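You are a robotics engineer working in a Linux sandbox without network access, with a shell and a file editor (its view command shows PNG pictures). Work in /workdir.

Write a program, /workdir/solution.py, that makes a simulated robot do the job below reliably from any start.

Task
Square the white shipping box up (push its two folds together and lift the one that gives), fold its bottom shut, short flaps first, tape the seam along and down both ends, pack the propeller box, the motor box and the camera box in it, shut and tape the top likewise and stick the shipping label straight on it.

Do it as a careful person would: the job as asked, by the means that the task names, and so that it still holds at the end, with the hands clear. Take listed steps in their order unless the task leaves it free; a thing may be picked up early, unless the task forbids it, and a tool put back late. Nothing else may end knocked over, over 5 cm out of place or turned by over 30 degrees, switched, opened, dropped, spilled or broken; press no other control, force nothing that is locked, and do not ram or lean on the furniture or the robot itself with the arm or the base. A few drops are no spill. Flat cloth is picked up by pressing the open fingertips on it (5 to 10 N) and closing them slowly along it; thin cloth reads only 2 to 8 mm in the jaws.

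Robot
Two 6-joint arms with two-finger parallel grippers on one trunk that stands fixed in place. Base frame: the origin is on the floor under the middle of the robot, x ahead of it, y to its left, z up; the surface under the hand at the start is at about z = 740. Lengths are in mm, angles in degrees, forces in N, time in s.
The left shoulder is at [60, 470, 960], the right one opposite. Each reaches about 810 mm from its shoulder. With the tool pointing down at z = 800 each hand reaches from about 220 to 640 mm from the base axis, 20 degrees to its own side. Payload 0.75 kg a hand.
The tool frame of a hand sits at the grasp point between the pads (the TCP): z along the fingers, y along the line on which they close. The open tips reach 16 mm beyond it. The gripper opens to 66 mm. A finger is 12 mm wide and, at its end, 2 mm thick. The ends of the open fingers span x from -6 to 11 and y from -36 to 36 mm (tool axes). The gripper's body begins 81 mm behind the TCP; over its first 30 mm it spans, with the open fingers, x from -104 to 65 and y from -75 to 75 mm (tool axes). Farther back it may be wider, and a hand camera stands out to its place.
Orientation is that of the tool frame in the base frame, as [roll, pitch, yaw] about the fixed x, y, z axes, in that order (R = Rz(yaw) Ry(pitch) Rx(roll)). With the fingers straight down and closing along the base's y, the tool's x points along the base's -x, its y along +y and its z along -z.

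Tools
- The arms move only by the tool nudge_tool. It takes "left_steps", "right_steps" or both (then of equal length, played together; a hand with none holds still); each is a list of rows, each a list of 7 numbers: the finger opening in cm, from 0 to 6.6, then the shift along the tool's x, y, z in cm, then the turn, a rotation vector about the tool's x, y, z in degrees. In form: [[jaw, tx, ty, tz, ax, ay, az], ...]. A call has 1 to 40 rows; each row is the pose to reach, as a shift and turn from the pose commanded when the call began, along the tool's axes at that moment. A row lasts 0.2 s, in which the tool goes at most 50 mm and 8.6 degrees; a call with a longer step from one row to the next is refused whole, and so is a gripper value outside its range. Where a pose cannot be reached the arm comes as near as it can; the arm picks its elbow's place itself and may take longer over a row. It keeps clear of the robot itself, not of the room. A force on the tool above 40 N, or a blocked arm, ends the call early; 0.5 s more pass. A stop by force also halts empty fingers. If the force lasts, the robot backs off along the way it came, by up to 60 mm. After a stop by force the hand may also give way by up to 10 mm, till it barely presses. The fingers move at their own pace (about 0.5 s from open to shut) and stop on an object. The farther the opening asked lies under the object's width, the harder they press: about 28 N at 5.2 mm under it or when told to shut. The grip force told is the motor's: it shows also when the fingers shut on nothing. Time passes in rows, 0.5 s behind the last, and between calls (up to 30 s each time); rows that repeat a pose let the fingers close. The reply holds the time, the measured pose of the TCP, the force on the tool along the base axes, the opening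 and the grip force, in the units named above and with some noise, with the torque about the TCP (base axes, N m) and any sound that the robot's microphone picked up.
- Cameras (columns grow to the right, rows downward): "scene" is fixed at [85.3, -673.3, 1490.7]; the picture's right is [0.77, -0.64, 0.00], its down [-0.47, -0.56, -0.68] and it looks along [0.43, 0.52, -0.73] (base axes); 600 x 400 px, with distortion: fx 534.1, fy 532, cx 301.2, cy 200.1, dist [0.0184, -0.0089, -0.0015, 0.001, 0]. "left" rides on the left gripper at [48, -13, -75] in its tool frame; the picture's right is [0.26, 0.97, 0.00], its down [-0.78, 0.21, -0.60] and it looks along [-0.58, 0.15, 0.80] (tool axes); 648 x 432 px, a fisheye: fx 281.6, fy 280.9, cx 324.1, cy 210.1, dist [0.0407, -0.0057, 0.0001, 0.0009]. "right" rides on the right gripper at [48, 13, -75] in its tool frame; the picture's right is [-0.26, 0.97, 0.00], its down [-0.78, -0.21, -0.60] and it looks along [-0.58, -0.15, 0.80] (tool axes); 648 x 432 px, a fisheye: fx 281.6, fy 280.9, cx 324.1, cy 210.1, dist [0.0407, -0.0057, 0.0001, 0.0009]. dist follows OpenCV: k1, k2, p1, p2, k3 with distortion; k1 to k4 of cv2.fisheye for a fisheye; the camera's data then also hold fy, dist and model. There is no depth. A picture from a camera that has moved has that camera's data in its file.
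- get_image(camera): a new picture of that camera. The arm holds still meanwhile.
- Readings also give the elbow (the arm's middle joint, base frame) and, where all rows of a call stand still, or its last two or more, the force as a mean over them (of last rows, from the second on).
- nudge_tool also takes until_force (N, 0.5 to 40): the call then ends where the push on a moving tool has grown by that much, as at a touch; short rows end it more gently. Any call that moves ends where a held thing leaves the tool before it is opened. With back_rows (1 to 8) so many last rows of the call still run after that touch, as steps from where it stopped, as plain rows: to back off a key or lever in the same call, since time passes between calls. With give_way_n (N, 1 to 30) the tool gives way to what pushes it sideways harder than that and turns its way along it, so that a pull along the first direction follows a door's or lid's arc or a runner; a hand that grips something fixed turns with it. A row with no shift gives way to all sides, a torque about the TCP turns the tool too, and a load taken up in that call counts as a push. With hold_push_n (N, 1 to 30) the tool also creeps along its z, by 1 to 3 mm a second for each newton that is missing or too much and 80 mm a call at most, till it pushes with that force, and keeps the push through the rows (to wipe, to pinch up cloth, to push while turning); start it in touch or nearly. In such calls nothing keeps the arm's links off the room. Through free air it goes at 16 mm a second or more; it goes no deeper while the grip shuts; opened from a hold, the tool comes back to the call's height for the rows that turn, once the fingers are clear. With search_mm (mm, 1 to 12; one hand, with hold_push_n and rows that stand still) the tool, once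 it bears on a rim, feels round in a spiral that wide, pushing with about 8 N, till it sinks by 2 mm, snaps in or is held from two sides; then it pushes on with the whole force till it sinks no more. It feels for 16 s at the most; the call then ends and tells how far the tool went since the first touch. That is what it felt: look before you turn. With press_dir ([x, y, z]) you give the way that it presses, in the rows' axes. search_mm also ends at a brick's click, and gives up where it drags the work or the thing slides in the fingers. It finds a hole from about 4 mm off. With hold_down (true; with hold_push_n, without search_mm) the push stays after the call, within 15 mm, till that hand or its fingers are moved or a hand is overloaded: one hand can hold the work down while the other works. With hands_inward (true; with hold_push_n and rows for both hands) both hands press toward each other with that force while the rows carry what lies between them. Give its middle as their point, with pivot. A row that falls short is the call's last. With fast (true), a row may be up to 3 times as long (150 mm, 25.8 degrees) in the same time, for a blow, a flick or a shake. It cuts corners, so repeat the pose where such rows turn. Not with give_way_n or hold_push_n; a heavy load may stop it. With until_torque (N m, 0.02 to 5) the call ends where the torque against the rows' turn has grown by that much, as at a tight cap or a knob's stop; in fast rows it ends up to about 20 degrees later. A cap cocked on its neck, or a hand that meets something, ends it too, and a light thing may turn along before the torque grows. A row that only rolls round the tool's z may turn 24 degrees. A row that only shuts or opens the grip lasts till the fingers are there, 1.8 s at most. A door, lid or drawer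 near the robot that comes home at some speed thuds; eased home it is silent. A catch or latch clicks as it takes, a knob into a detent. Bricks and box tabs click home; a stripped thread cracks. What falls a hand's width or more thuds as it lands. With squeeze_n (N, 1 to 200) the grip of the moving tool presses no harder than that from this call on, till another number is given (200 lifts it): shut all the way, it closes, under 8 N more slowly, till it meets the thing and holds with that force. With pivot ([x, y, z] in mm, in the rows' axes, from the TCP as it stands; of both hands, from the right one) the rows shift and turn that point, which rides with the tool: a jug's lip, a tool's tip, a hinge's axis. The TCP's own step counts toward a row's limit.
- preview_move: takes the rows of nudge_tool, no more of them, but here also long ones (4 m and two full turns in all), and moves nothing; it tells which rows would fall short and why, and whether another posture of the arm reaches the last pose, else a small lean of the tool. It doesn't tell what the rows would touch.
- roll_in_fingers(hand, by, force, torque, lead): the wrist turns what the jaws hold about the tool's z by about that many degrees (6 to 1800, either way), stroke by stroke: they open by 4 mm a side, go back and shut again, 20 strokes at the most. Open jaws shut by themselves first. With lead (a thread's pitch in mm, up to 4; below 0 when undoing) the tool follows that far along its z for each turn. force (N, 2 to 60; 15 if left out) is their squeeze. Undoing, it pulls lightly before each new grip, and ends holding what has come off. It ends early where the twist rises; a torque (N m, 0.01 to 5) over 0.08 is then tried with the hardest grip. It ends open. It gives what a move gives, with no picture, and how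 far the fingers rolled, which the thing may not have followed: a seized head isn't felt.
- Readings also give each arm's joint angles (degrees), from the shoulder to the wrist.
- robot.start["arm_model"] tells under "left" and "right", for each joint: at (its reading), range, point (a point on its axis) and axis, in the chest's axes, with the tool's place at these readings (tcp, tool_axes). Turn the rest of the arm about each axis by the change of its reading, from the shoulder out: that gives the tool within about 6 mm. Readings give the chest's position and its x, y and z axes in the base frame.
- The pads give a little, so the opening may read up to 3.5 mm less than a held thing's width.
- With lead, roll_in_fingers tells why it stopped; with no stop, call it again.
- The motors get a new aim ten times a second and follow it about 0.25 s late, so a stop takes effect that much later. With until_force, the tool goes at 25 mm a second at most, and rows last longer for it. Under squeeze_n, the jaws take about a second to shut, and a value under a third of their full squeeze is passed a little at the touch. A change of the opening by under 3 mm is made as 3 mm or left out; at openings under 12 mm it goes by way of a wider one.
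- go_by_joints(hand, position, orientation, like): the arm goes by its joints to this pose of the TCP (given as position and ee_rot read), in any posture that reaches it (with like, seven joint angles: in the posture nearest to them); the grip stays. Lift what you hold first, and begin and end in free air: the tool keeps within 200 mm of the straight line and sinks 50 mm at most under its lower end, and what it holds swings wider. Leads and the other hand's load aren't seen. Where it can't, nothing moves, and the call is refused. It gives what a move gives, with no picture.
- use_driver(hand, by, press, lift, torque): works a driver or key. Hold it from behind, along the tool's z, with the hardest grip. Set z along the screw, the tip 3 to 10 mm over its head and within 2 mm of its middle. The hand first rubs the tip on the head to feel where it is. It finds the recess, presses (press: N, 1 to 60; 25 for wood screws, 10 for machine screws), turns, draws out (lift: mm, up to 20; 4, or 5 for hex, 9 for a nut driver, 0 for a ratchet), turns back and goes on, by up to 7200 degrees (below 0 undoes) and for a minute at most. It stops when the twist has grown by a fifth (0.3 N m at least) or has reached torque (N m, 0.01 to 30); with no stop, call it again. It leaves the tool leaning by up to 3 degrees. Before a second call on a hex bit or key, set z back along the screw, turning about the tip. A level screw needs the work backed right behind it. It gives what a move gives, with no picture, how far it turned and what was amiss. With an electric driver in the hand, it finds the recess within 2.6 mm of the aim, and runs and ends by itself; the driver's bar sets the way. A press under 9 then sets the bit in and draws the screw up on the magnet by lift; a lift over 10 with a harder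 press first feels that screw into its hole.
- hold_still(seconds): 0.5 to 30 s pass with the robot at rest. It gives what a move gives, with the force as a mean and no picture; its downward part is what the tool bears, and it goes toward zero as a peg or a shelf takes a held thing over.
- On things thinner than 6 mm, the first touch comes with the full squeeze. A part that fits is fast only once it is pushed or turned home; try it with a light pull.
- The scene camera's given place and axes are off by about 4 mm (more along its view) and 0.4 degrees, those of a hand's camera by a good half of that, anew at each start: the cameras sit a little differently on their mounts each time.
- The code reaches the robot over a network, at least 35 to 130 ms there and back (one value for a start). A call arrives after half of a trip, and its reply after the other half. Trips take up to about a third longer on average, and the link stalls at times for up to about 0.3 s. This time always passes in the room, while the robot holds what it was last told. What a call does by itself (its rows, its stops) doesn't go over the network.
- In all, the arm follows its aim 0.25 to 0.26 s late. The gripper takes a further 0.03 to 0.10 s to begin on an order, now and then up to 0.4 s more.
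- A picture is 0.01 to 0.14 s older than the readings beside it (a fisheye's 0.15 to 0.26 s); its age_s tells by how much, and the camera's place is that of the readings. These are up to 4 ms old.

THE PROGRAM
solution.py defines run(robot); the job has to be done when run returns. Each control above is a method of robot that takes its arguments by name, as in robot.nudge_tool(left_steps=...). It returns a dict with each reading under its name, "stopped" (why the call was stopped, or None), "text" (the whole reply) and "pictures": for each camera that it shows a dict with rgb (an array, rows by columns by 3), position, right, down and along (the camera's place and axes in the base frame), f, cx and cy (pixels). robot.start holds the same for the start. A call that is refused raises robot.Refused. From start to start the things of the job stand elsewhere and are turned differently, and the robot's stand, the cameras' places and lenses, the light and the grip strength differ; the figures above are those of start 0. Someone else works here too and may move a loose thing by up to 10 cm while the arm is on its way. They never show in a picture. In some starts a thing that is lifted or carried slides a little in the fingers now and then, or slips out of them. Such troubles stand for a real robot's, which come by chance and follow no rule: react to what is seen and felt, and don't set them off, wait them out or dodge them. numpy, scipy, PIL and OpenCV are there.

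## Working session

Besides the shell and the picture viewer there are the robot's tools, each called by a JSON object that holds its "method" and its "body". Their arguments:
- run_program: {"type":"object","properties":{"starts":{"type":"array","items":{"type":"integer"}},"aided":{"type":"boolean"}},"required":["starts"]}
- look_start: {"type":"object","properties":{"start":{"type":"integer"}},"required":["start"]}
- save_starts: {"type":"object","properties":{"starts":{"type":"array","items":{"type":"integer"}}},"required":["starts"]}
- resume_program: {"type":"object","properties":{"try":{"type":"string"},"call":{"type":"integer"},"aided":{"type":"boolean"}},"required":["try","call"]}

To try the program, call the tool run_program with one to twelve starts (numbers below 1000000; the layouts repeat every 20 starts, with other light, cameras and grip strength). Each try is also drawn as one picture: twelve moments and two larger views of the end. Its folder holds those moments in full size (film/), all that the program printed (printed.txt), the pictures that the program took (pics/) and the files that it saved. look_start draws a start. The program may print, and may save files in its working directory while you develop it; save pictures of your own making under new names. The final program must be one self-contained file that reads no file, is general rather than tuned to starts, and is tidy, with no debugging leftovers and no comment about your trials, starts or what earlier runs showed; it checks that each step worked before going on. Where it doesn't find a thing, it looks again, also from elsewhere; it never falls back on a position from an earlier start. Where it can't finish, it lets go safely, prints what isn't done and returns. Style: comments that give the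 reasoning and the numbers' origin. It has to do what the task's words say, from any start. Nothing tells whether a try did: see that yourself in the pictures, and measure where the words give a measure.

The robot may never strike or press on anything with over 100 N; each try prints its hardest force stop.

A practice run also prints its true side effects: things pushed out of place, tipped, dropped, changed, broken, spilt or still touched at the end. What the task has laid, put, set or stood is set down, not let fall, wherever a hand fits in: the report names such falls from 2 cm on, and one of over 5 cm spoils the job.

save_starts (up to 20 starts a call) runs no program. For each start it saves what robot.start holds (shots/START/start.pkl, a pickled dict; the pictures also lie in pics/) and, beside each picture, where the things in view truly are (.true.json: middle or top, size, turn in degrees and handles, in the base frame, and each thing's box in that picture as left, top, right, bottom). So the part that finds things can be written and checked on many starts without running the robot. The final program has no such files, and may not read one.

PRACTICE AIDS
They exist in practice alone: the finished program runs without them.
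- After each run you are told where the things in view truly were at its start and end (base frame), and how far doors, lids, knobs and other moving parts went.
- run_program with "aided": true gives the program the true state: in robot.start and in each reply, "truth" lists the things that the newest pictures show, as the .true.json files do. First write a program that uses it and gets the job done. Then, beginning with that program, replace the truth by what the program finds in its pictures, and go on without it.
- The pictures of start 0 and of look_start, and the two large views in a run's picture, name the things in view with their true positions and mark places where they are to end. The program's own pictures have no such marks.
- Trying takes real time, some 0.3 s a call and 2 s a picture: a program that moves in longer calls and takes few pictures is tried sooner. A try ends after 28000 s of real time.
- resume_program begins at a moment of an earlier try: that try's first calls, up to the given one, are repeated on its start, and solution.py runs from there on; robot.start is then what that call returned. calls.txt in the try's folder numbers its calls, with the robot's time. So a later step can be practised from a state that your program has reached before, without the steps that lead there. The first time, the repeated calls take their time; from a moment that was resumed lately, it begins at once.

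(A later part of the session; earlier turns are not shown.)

```bash
cd /workdir && wc -l final/*.py && ls runs | tail -20
```

```text
   197 final/1geo.py
   190 final/2bot.py
   280 final/3plan.py
   308 final/4see.py
   275 final/5things.py
   525 final/6acts.py
   185 final/7look.py
   155 final/8plan.py
   285 final/9job.py
  2400 total
092_start42
092_start43
092_start44
094_start41
095_start40
096_start41
097_start41
098_start41
099_start41
100_start41
101_start41
102_start41
103_start42
103_start44
103_start45
103_start46
104_start44
105_start44
106_start44
107_start44
```

```bash
cd /workdir && cat final/7look.py
```

```text
# ---------------------------------------------------------------------------------------------------------------
# Looking

# Joint angles from which the hand cameras see the whole mat. They are spread over the postures that the job needs,
# so that each joint's zero error shows, and they keep 100 mm above the table.
SURVEY = {
    "left": [(-16, 21, 112, -89, 81, -38), (-21, 12, 104, -67, 60, -105), (-54, 38, 56, -2, 91, -95), (-67, 38, 65, 17, 87, 7),
             (-39, 43, 50, -41, 91, 40), (-84, 55, 46, 63, 96, 125), (-90, 25, 86, 65, 40, 146), (-91, 8, 116, 69, 64, 90),
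             (-54, -6, 131, -18, 19, 87)],
    "right": [(-24, -22, 135, 34, 90, -54), (-23, -17, 144, 62, 49, 104), (-5, 16, 114, 60, 84, 70), (60, 48, 41, 5, 80, 136),
              (61, 10, 109, -10, 34, 12), (68, -26, 152, -66, 36, -10), (45, 34, 74, -9, 111, -49), (70, 50, 52, -45, 113, -135),
              (97, 22, 104, -67, 78, -118)]}
OVERVIEW = {"left": [pose([300, 300, 1040], ry(200)), pose([370, 130, 1050], ry(180))],
            "right": [pose([360, -500, 1040], ry(195)), pose([370, -200, 1060], ry(180))]}
# Until they are found: where things may lie on the table, and where the leaflet may stand at the nearest.
UNSEEN_THINGS = [block([500, 0, 780], [700, 1600, 100]), block([547, -150, 871], [10, 1260, 282], ry(20)), block([800, -150, 870], [410, 1260, 280])]
# A thing counts as seen if the pictures have edges along this share of its outline; chance gives less than half of it.
# With the second share, no better fit is sought.
SEEN, SURE = 0.4, 0.6


class Looker(Mover):
    """Adds the cameras, and with them the knowledge of where the things are."""

    def __init__(self, robot):
        super().__init__(robot)
        self.mounts = {h: inv(arm.told) @ told_pose(robot.start["pictures"][h]) for h, arm in self.arms.items()}
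        # How far each camera sits off its given place.
        self.seats = {"scene": Unknown([4, 4, 6, 0.4, 0.4, 0.4]), **{h: Unknown([2, 2, 3.5, 0.25, 0.25, 0.25]) for h in HANDS}}
        self.wares = [Ware("propeller box", (140, 44, 30), YELLOW, (0, -40, 180, 10, 38)),
                      Ware("motor box", (52, 52, 40), RED, (41, 24, 0, 3, 0)),
                      Ware("camera box", (70, 48, 34), BLUE, (-32, 24, 180, 3, 8))]
        self.box, self.gun, self.label = Box(), Gun(), Label("label")
        self.feeder, self.leaflet = Feeder("label feeder"), Leaflet("leaflet")
        self.mat = self.doubted = None

    def shoot(self, camera):
        picture = self.robot.get_image(camera=camera)["pictures"][camera]
        T, seat, arm = told_pose(picture), self.seats[camera], self.arms.get(camera)
        if arm:
            q = arm.q = ik(camera, T @ inv(self.mounts[camera]))
        # The other arm cannot hide what a hand holds from that hand's camera.
        balls = np.vstack([true_balls(a, a.q, a.opening) for a in ([arm] if arm and arm.held else self.arms.values())])
        if arm:
            return Shot(picture, lambda: arm.pose_at(q) @ self.mounts[camera] @ nudged(seat.value), [arm.errors, seat], balls)
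        return Shot(picture, lambda: T @ nudged(seat.value), [seat], balls)

    def others(self, thing):
        return [t for t in self.things if t is not thing]

    def tour(self):
        """Pictures of the whole mat, from all those survey postures that are free."""
        shots = []
        self.travel(**REST)
        for h in HANDS:
            for T in OVERVIEW[h] + [fk(h, q) for q in SURVEY[h]]:
                if not self.things or self.rehearse(self.space(), 20, lambda bot: bot.travel(**{h: T})).room > 20:
                    self.travel(**{h: T})
                    shots.append(self.shoot(h))
            self.travel(**{h: REST[h]})
        return shots + [self.shoot("scene")]

    def survey(self):
        """Finds all things, and from them the errors of the arms and the cameras."""
        self.fixed, shots = UNSEEN_THINGS, []
        errors = [arm.errors for arm in self.arms.values()] + list(self.seats.values())
        things = [*self.wares, self.box, self.gun, self.label]
        for _ in range(2):
            shots += self.tour()
            rough_fit(shots, self.wares, errors)
            # The boxes, which both hands see, correct the arms so far that the rest can be found.
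            for group in (things[:4], things):
                for thing in [*group, self.leaflet]:
                    if thing.met < SURE:
                        seek(shots, thing)
                fit(shots, group, [self.leaflet], errors)
            missing = [thing.name for thing in things if thing.met < SEEN]
            if not missing:
                break
        else:
            raise GiveUp("cannot find the " + ", ".join(missing))
        fit(shots, [self.leaflet], things, reaches=WIDE)
        self.feeder.where.expect(self.label.where.value)
        self.things = [*things, self.feeder, self.leaflet]
        cells = np.stack(np.meshgrid(np.arange(100, 900, 10), np.arange(-800, 520, 10), TABLE), axis=3)[:, :, 0]
        kinds = np.array([shot.kind_at(shot.pixels(cells.reshape(-1, 3)).reshape(*cells.shape[:2], 2)) for shot in shots])
        green = (kinds == MAT).sum(axis=0) > 1 + 0.5 * (kinds != UNSEEN).sum(axis=0)
        green = cv2.morphologyEx(green.astype(np.uint8), cv2.MORPH_OPEN, np.ones((4, 4), np.uint8))
        self.mat = cv2.convexHull(cells[green > 0][:, :2].astype(np.float32))
        # Other work, all of it low, lies a hand's width beyond both ends of the mat.
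        self.fixed = [block([500, y, TABLE], [1000, 1000, 80]) for y in (self.mat[:, 0, 1].min() - 570, self.mat[:, 0, 1].max() + 570)]

    def inside_mat(self, points):
        """How far inside the mat's edge the outermost point is. The mat ends where the table does."""
        return min(cv2.pointPolygonTest(self.mat, (float(p[0]), float(p[1])), True) for p in points)

    def viewpoint(self, hand, target, azimuth):
        """A free pose from which the hand's camera looks past the fingers at the target, about toward `azimuth`."""
        space = self.space()
        for elevation, distance, swing, up in itertools.product((48, 60, 75), (430, 370, 310), (0, -20, 20, -45, 45), (1, -1)):
            sight = lean(azimuth + swing, 90 - elevation)
            T = pose(target - distance * sight, axes_zx(sight, np.cross(up * Z, sight)) @ rx(-7)) @ inv(self.mounts[hand])
            if self.rehearse(space, 25, lambda bot: bot.travel(**{hand: T})).room > 25:
                return T
        return REST[hand]

    def views(self, targets, azimuths=(-60, 105)):
        """Pictures from all cameras; each hand looks at its target."""
        self.jaws(**{h: OPEN for h, arm in self.arms.items() if not arm.held})
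        self.travel(**{h: self.viewpoint(h, *aim) for h, *aim in zip(HANDS, targets, azimuths)})
        return [self.shoot(camera) for camera in self.seats]

    def look(self, thing, *guesses):
        """Looks at a thing from both sides and takes the state that fits best. Gives the pictures.

        The guesses are copies of the thing, the likeliest first. Unless one fits well, they are sought all over the mat, at
        last from many more places.
        """
        guesses, others, found = guesses or thing.guesses(), self.others(thing), []
        thing.become(guesses[0])
        shots = self.views([thing.frame()[:3, 3]] * 2)
        for effort in range(3):
            shots += self.tour() if effort == 2 else []
            for guess in guesses:
                twin = guess.at()
                if effort:
                    seek(shots, twin)
                fit(shots, [twin], others, reaches=WIDE)
                found += [(twin, 10 * (guess is guesses[0]))] * int(twin.met > SEEN)
            if any(effort or twin.met > SURE for twin, _ in found):
                best, _ = max(found, key=lambda pair: self.evidence(shots, pair[0], others) + pair[1])
                thing.become(best)
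                return shots
        raise GiveUp(f"cannot find the {thing.name}")

    def evidence(self, shots, guess, others):
        """Sight lines through the guess count against it where they show the mat, and for it where only it could hide the mat."""
        count = 200 * guess.met
        for shot in shots:
            eye, kind, through = shot.frames()[0][:3, 3], shot.kind[2::4, 2::4].ravel(), shot.covered_by([guess])
            hiding = shot.sight[through & ~shot.covered_by(others) & (kind != MAT) & (kind != UNSEEN) & (shot.sight[:, 2] < 0)]
            count += sum(self.inside_mat([eye + line * (TABLE - eye[2]) / line[2]]) > 0 for line in hiding) - np.sum(through & (kind == MAT))
        return count

    def arrive(self, thing, **poses):
        """Travels up to a thing and checks that it is still there. A small thing's place is measured anew from close by."""
        self.travel(**poses)
        shots = [self.shoot(camera) for camera in (*poses, "scene")]
        guess = thing.at()
        fit(shots if thing is self.box else shots[:1], [guess], self.others(thing))
        far, turned = gap(guess.frame(), thing.frame())
        if thing is self.box:
            # Either sign alone misleads: the hands hide much of the outline, and card in the shade looks as green as the mat.
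            suspect = (guess.met < 0.25 or far > 8 or turned > 4) and share(shots, thing.inner_points(), MAT) > 0.04
            # An alarm is followed by a better look. If that found the box in its place, the alarm is not raised again.
            if suspect and (self.doubted is None or (np.array(gap(self.doubted, thing.frame())) > [7, 3]).any()):
                self.doubted = thing.frame()
                raise Hindered("the shipping box seems to have been moved")
        elif guess.met < SEEN or far > 15:
            raise Hindered(f"the {thing.name} has been moved")
        else:
            thing.become(guess)

    def hold(self, hand, thing, grasp):
        """Checks that the hand holds the thing, and gives the grasp as the hand's camera shows it."""
        self.bear(hand, thing, grasp)
        arm, shot = self.arms[hand], self.shoot(hand)
        if thing is self.label:
            # Its glue keeps it from sliding. It shows only its edge to this camera, but the feeder has to be bare.
            left_behind = thing.at()
            fit([shot], [left_behind])
            if left_behind.met > 0.6:
                thing.set_free()
                raise Hindered("the label is still on its feeder")
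            return grasp
        for droop in (0, -12, 12, -24, 24):
            thing.slip.expect([0, 0, 0, 0, droop, 0])
            fit([shot], [thing], reaches=WIDE)
            if thing.met > 0.5:
                break
        # What seems to be a shift or turn that the jaws forbid is an error of the camera.
        thing.taken_by(arm, nudged(thing.slip.value * [1, 0, 1, 0, 1, 0] * (thing.met > 0.5)) @ thing.in_hand)
        return inv(thing.in_hand)
```

```bash
cd /workdir && cat final/9job.py
```

```text
# ---------------------------------------------------------------------------------------------------------------
# The job

CREASED, HALF_SHUT, SHUT, FLARED = 86.0, 45.0, 90.0, -32.0    # where flaps rest after each treatment
SQUARING_PLACE, WORK_PLACE = vec(360, -60, 10), vec(360, -45, 48)    # near these, both arms reach the box best
TRIES = 8


class Job(Planner):
    def __init__(self, robot):
        super().__init__(robot)
        self.outcomes, self.gun_home, self.skew = [], None, None
        self.jams, self.jammed, self.taped, self.labelled = 0, False, set(), False

    def change_box(self, outcomes, action, *arguments):
        """Does something to the box, and looks which of the possible outcomes has come about. Gives the pictures."""
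        self.handling, self.outcomes = self.box, [*outcomes, self.box.at()]
        self.do(action, self.box, *arguments)
        return self.look_at_box()

    def evidence(self, shots, guess, others):
        """Either way up the box has the same outline, but a seam that is known to be taped has to show its tape."""
        taped = isinstance(guess, Box) and guess.stance in self.taped
        return super().evidence(shots, guess, others) + (1000 * (share(shots, guess.tape_track()[0][0], TAPE) - 0.4) if taped else 0)

    def look_at_box(self):
        outcomes, self.outcomes = self.outcomes, []
        return self.look(self.box, *outcomes)

    def make_room(self, work, around, transport, *details):
        """Sees to it that `work`, a function of the box that gives orders, has room: moves the box, parks the wares."""
        box = self.box
        # A box is set down a few mm off its aim; only a lack of room is worth moving it again.
        for need in (FAIR, 2, -1):
            room = self.room_for(work, box)
            there = room < need and self.site(work, box, around, transport, *details)
            if not there or self.room_for(work, there) < room + 3:
                break
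            self.clear([(self.cleared(), transport, box, there, *details), *work(there)], there)
            self.change_box([there], transport, there, *details)
        self.clear(work(box), box)

    def gun_room(self, gun):
        return self.rehearse(self.space([self.gun]), SCANT, pick, gun, "right", GUN_GRASP).room

    def gun_spot(self):
        """The place farthest to the right at which the gun can be taken for taping."""
        for y, x, turn in itertools.product(range(-700, -400, 20), range(400, 600, 20), (10, 0, 20, 30)):
            there = self.gun.at(x, y, turn, stance="plate")
            if self.inside_mat(np.vstack([corners for corners, _ in there.solids()])) > 0 and self.gun_room(there) > AMPLE:
                return there
        return self.gun_home

    def gun_is_ready(self):
        in_the_way = self.box.stance == "lying" and self.gun.where.value[1] > self.gun_spot().where.value[1] + 60
        return len(self.taped) == 2 or not in_the_way and self.gun_room(self.gun) > 0

    def gun_is_home(self):
        far, turned = gap(self.gun.frame(), self.gun_home.frame())
        return far < 25 and turned < 12

    def move_gun(self, there):
        gun = self.handling = self.gun
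        if gun.stance in ("roller", "roll"):
            self.do(topple, gun)
            gun.rest("plate")
        elif gun.stance == "plate" and self.best(self.scant, self.space([gun]), pick, gun, "right", PLAIN_GUN_GRASP):
            self.take(gun, "right", PLAIN_GUN_GRASP)
            self.lay(gun, there.frame())
        else:
            self.do(heave, gun, there)
            gun.become(there)
        self.look(gun)

    def open_box(self):
        box, space = self.box, self.cleared()
        self.make_room(lambda b: [(space, open_up, b), (space, stand_up, b.at(corner=35), None)], box.where.value[:3], slide)
        self.change_box([box.at(corner=corner) for corner in (35, 25, 45, 14)], open_up)

    def stand_box(self):
        box, space = self.box, self.cleared()
        self.make_room(lambda b: [(space, stand_up, b, None)], box.where.value[:3], slide)

        def work(b):
            return [(space, carry, b, b.at(corner=90), 137)]

        there = self.site(work, box.at(corner=box.corner + 10, stance="on flaps"), SQUARING_PLACE, stand_up)
        if not there:
            raise NoRoom("no room to stand the box up")
        self.clear([(space, stand_up, box, there), *work(there)], there)
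        self.change_box([there, there.at(corner=box.corner), box.at(corner=2)], stand_up, there)

    def square_box(self):
        # Bent corners spring back by 47 degrees.
        box, space, bend = self.box, self.cleared(), 90 + 47 * np.sign(90 - self.box.corner)
        self.make_room(lambda b: [(space, carry, b, b.at(corner=90), bend)], SQUARING_PLACE, carry, None)
        self.change_box([box.at(corner=90), box.at(corner=80)], carry, box.at(corner=90), bend)

    def shutting(self, box, first=0):
        """The orders that shut the box's upper end, from the `first` on, and the one that gets it away afterwards."""
        space, shut = self.cleared(), box.at(flaps=SHUT)
        return [(space, crease, box, 22), (space, fold, box), (space, tape, box, self.gun),
                (space, flip, shut, None) if box.stance == "on flaps" else (space, shove, shut, None)][first:]

    def crease_short_flaps(self):
        box = self.box
        self.make_room(self.shutting, WORK_PLACE, *((carry, None) if box.flaps.value[:2].max() < 12 else (shove,)))
        outcomes = [box.at(flaps=[*short, *box.flaps.value[2:]]) for short in itertools.product((CREASED, 20), repeat=2)]
        self.change_box(outcomes, crease, max(12, 22 - 5 * self.jams))
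        self.jammed = False

    def fold_long_flaps(self):
        box = self.box
        self.make_room(lambda b: self.shutting(b, 1), box.where.value[:3], shove)
        self.change_box([box.at(flaps=[CREASED, CREASED, *long]) for long in itertools.product((HALF_SHUT, 8), repeat=2)], fold)
        # Long flaps that both stay upright have jammed on short ones that stand too high. Those get a tighter pinch.
        self.jammed = box.flaps.value[2:].max() < 28
        self.jams += self.jammed

    def note_if_taped(self):
        """Only tape keeps the long flaps flat. Both ends are then looked at from straight ahead."""
        box = self.box
        if box.flaps.value[2:].min() > 75:
            track = box.tape_track()
            shots = self.views([box.rim()[:3, 3]] * 2) + self.views(*zip(*[(points.mean(axis=0), heading(-outward)) for points, outward in track[1:]]))
            if min(share(shots, points, TAPE, outward) for points, outward in track) > 0.85:
                self.taped.add(box.stance)

    def tape_seam(self):
        box, gun, place = self.box, self.gun, self.gun.frame()
        self.make_room(lambda b: self.shutting(b, 2), box.where.value[:3], shove)
        self.take(gun, "right", GUN_GRASP)
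        self.hold("right", gun, GUN_GRASP)
        self.outcomes = [box.at(flaps=SHUT), box.at()]
        self.do(tape, box, gun)
        box.flaps.expect(SHUT)
        self.lay(gun, place)
        self.look_at_box()
        self.note_if_taped()

    def turn_over(self):
        box, space = self.box, self.cleared()
        self.make_room(lambda b: self.shutting(b, 3), box.where.value[:3], shove)
        there = self.site(lambda b: [(space, carry, b, None, None)], box.at(stance="on bottom", flaps=0), WORK_PLACE, flip)
        if not there:
            raise NoRoom("no room to turn the box over")
        self.clear([(space, flip, box, there)], there)
        self.change_box([there, box.at(*there.where.value[:3])], flip, there)

    def packing(self, box):
        space = self.cleared()
        return [(space, flare, box)] * bool(box.flaps.value[2:].max() > -20) + [(space, stow, box, ware) for ware in self.wares if not ware.packed]

    def flare_long_flaps(self):
        box = self.box
        self.make_room(self.packing, WORK_PLACE, carry, None)
        self.change_box([box.at(flaps=[0, 0, *long]) for long in itertools.product((FLARED, -10), repeat=2)], flare)

    def pack(self, ware):
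        self.make_room(self.packing, WORK_PLACE, carry, None)
        grasps = self.grasps(self.space([ware]), self.scant, ware)
        if not grasps:
            raise NoRoom(f"no room to pick up the {ware.name}")
        self.take(ware, *grasps[0])
        self.do(stow, self.box, ware)
        if not self.note_if_packed(ware, [self.shoot("left")]):
            raise Hindered(f"the {ware.name} is not to be seen in the box")
        self.look_at_box()

    def note_if_packed(self, ware, shots):
        """The smallest ware covers 8 percent of the box's floor."""
        ware.packed = share(shots, self.box.floor_points(), ware.shapes[0][1]) > 0.03
        if ware.packed:
            self.things.remove(ware)
        return ware.packed

    def stick_label(self):
        box, label, space = self.box, self.label, self.cleared()
        if not label.holder:
            free = [box, label, self.feeder, *self.wares]
            self.skew = next((skew for skew in (-30, -15, 0, -45) if self.best(FAIR, self.space(free), peel, label, skew)), -30)
            self.make_room(lambda b: [(self.space(free, [b]), peel, label, self.skew), (space, stick, b, label, self.skew)], box.where.value[:3], shove)
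            self.handling = label
            self.do(peel, label, self.skew, touching=[self.feeder])
        shots = self.change_box([], stick, label, self.skew)
        # The label hides the tape on its side of the seam.
        self.labelled = share(shots, apply(box.rim(), [(x, y, CARD) for x in (4, 10) for y in range(-40, 41, 10)]), TAPE) < 0.2
        if self.labelled:
            self.things.remove(label)

    def steps(self):
        """Each step with the test of whether it is done."""
        box, turned = self.box, self.box.stance == "on bottom"
        short, long = box.flaps.value[:2], box.flaps.value[2:]

        def shutting(end, stance, past):
            return [(f"fold the {end}'s short flaps", past or stance in self.taped or short.min() > 70 and not self.jammed, self.crease_short_flaps),
                    (f"fold the {end}'s long flaps", past or stance in self.taped or long.min() > 28, self.fold_long_flaps),
                    (f"tape the {end}", past or stance in self.taped, self.tape_seam)]

        return [("lay the tape gun ready", self.gun_is_ready(), lambda: self.move_gun(self.gun_spot())),
                ("open the flat box", box.stance != "lying" or box.corner > 18, self.open_box),
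                ("stand the box bottom up", box.stance != "lying", self.stand_box),
                ("square the box", turned or short.min() > 70 or abs(box.corner - 90) < 4, self.square_box),
                *shutting("bottom", "on flaps", turned),
                ("turn the box over", turned, self.turn_over),
                ("bend the long top flaps out", turned and (long.max() < -20 or self.wares[-1].packed), self.flare_long_flaps),
                *((f"pack the {ware.name}", ware.packed, functools.partial(self.pack, ware)) for ware in self.wares),
                *((name, turned and done, act) for name, done, act in shutting("top", "on bottom", False)),
                ("stick the label on", self.labelled, self.stick_label),
                ("put the tape gun back", self.gun_is_home(), lambda: self.move_gun(self.gun_home))]

    def let_go(self):
        """Draws both hands back from whatever they touch, and puts back what they hold."""
        for arm in self.arms.values():
            if arm.held and arm.opening < arm.held.width - 8:
                arm.held.set_free()
        self.grip(**{h: min(OPEN, arm.opening + 12) for h, arm in self.arms.items() if not arm.held})
        for h, arm in self.arms.items():
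            arm.goal = arm.pose
            if self.space().gap(self.balls(h)) < 10:
                away = shifted(arm.goal, 60 * unit(Z - 0.5 * arm.goal[:3, 2]))
                if self.rehearse(Space(self.fixed), SCANT, lambda bot: bot.travel(**{h: away})).room > SCANT:
                    self.move(**{h: away}, step=6)
        if self.handling.holder and self.handling is not self.label:
            self.lay(self.handling, self.handling.at().frame())

    def recover(self):
        """After a hindrance: lets go, and looks how far the step has got and where the thing that it handled now is."""
        self.let_go()
        thing, shots = self.handling, self.look_at_box()
        if thing in self.wares and self.box.stance == "on bottom" and self.note_if_packed(thing, shots):
            return
        if thing is not self.box and not thing.holder:
            # The job can go on until the thing is needed again.
            with contextlib.suppress(GiveUp):
                self.look(thing)
        if self.box.stance not in self.taped:
            self.note_if_taped()

    def attempt(self, name, act):
        self.handling = self.box
        for action in (act, self.recover, self.recover):
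            try:
                return action()
            except Hindered as why:
                print(f"While trying to {name}: {why}.")
                # The rehearsals err on the safe side by a centimetre.
                self.scant -= 4 * isinstance(why, NoRoom)
        raise GiveUp(f"could not {name}")

    def work(self):
        """Always takes the first step that is not done, so that one that has come undone is done again."""
        tries = collections.Counter()
        while True:
            name, act = next(((name, act) for name, done, act in self.steps() if not done), (None, None))
            if not name:
                return
            if not tries[name]:
                self.scant, self.doubted = SCANT, None
            tries[name] += 1
            if tries[name] > TRIES:
                raise GiveUp(f"could not {name}")
            self.attempt(name, act)

    def run(self):
        try:
            self.take_over(*HANDS)
            self.survey()
            self.gun_home = self.gun.at()
            self.work()
            print("The box is packed, taped and labelled.")
        except (GiveUp, Hindered) as why:
            undone = [name for name, done, _ in self.steps() if not done] if self.gun_home else ["everything"]
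            print(f"Giving up: {why}. Not done: {'; '.join(undone)}.")
            with contextlib.suppress(Hindered):
                self.let_go()
        with contextlib.suppress(Hindered):
            self.travel(**REST)


def run(robot):
    Job(robot).run()
```

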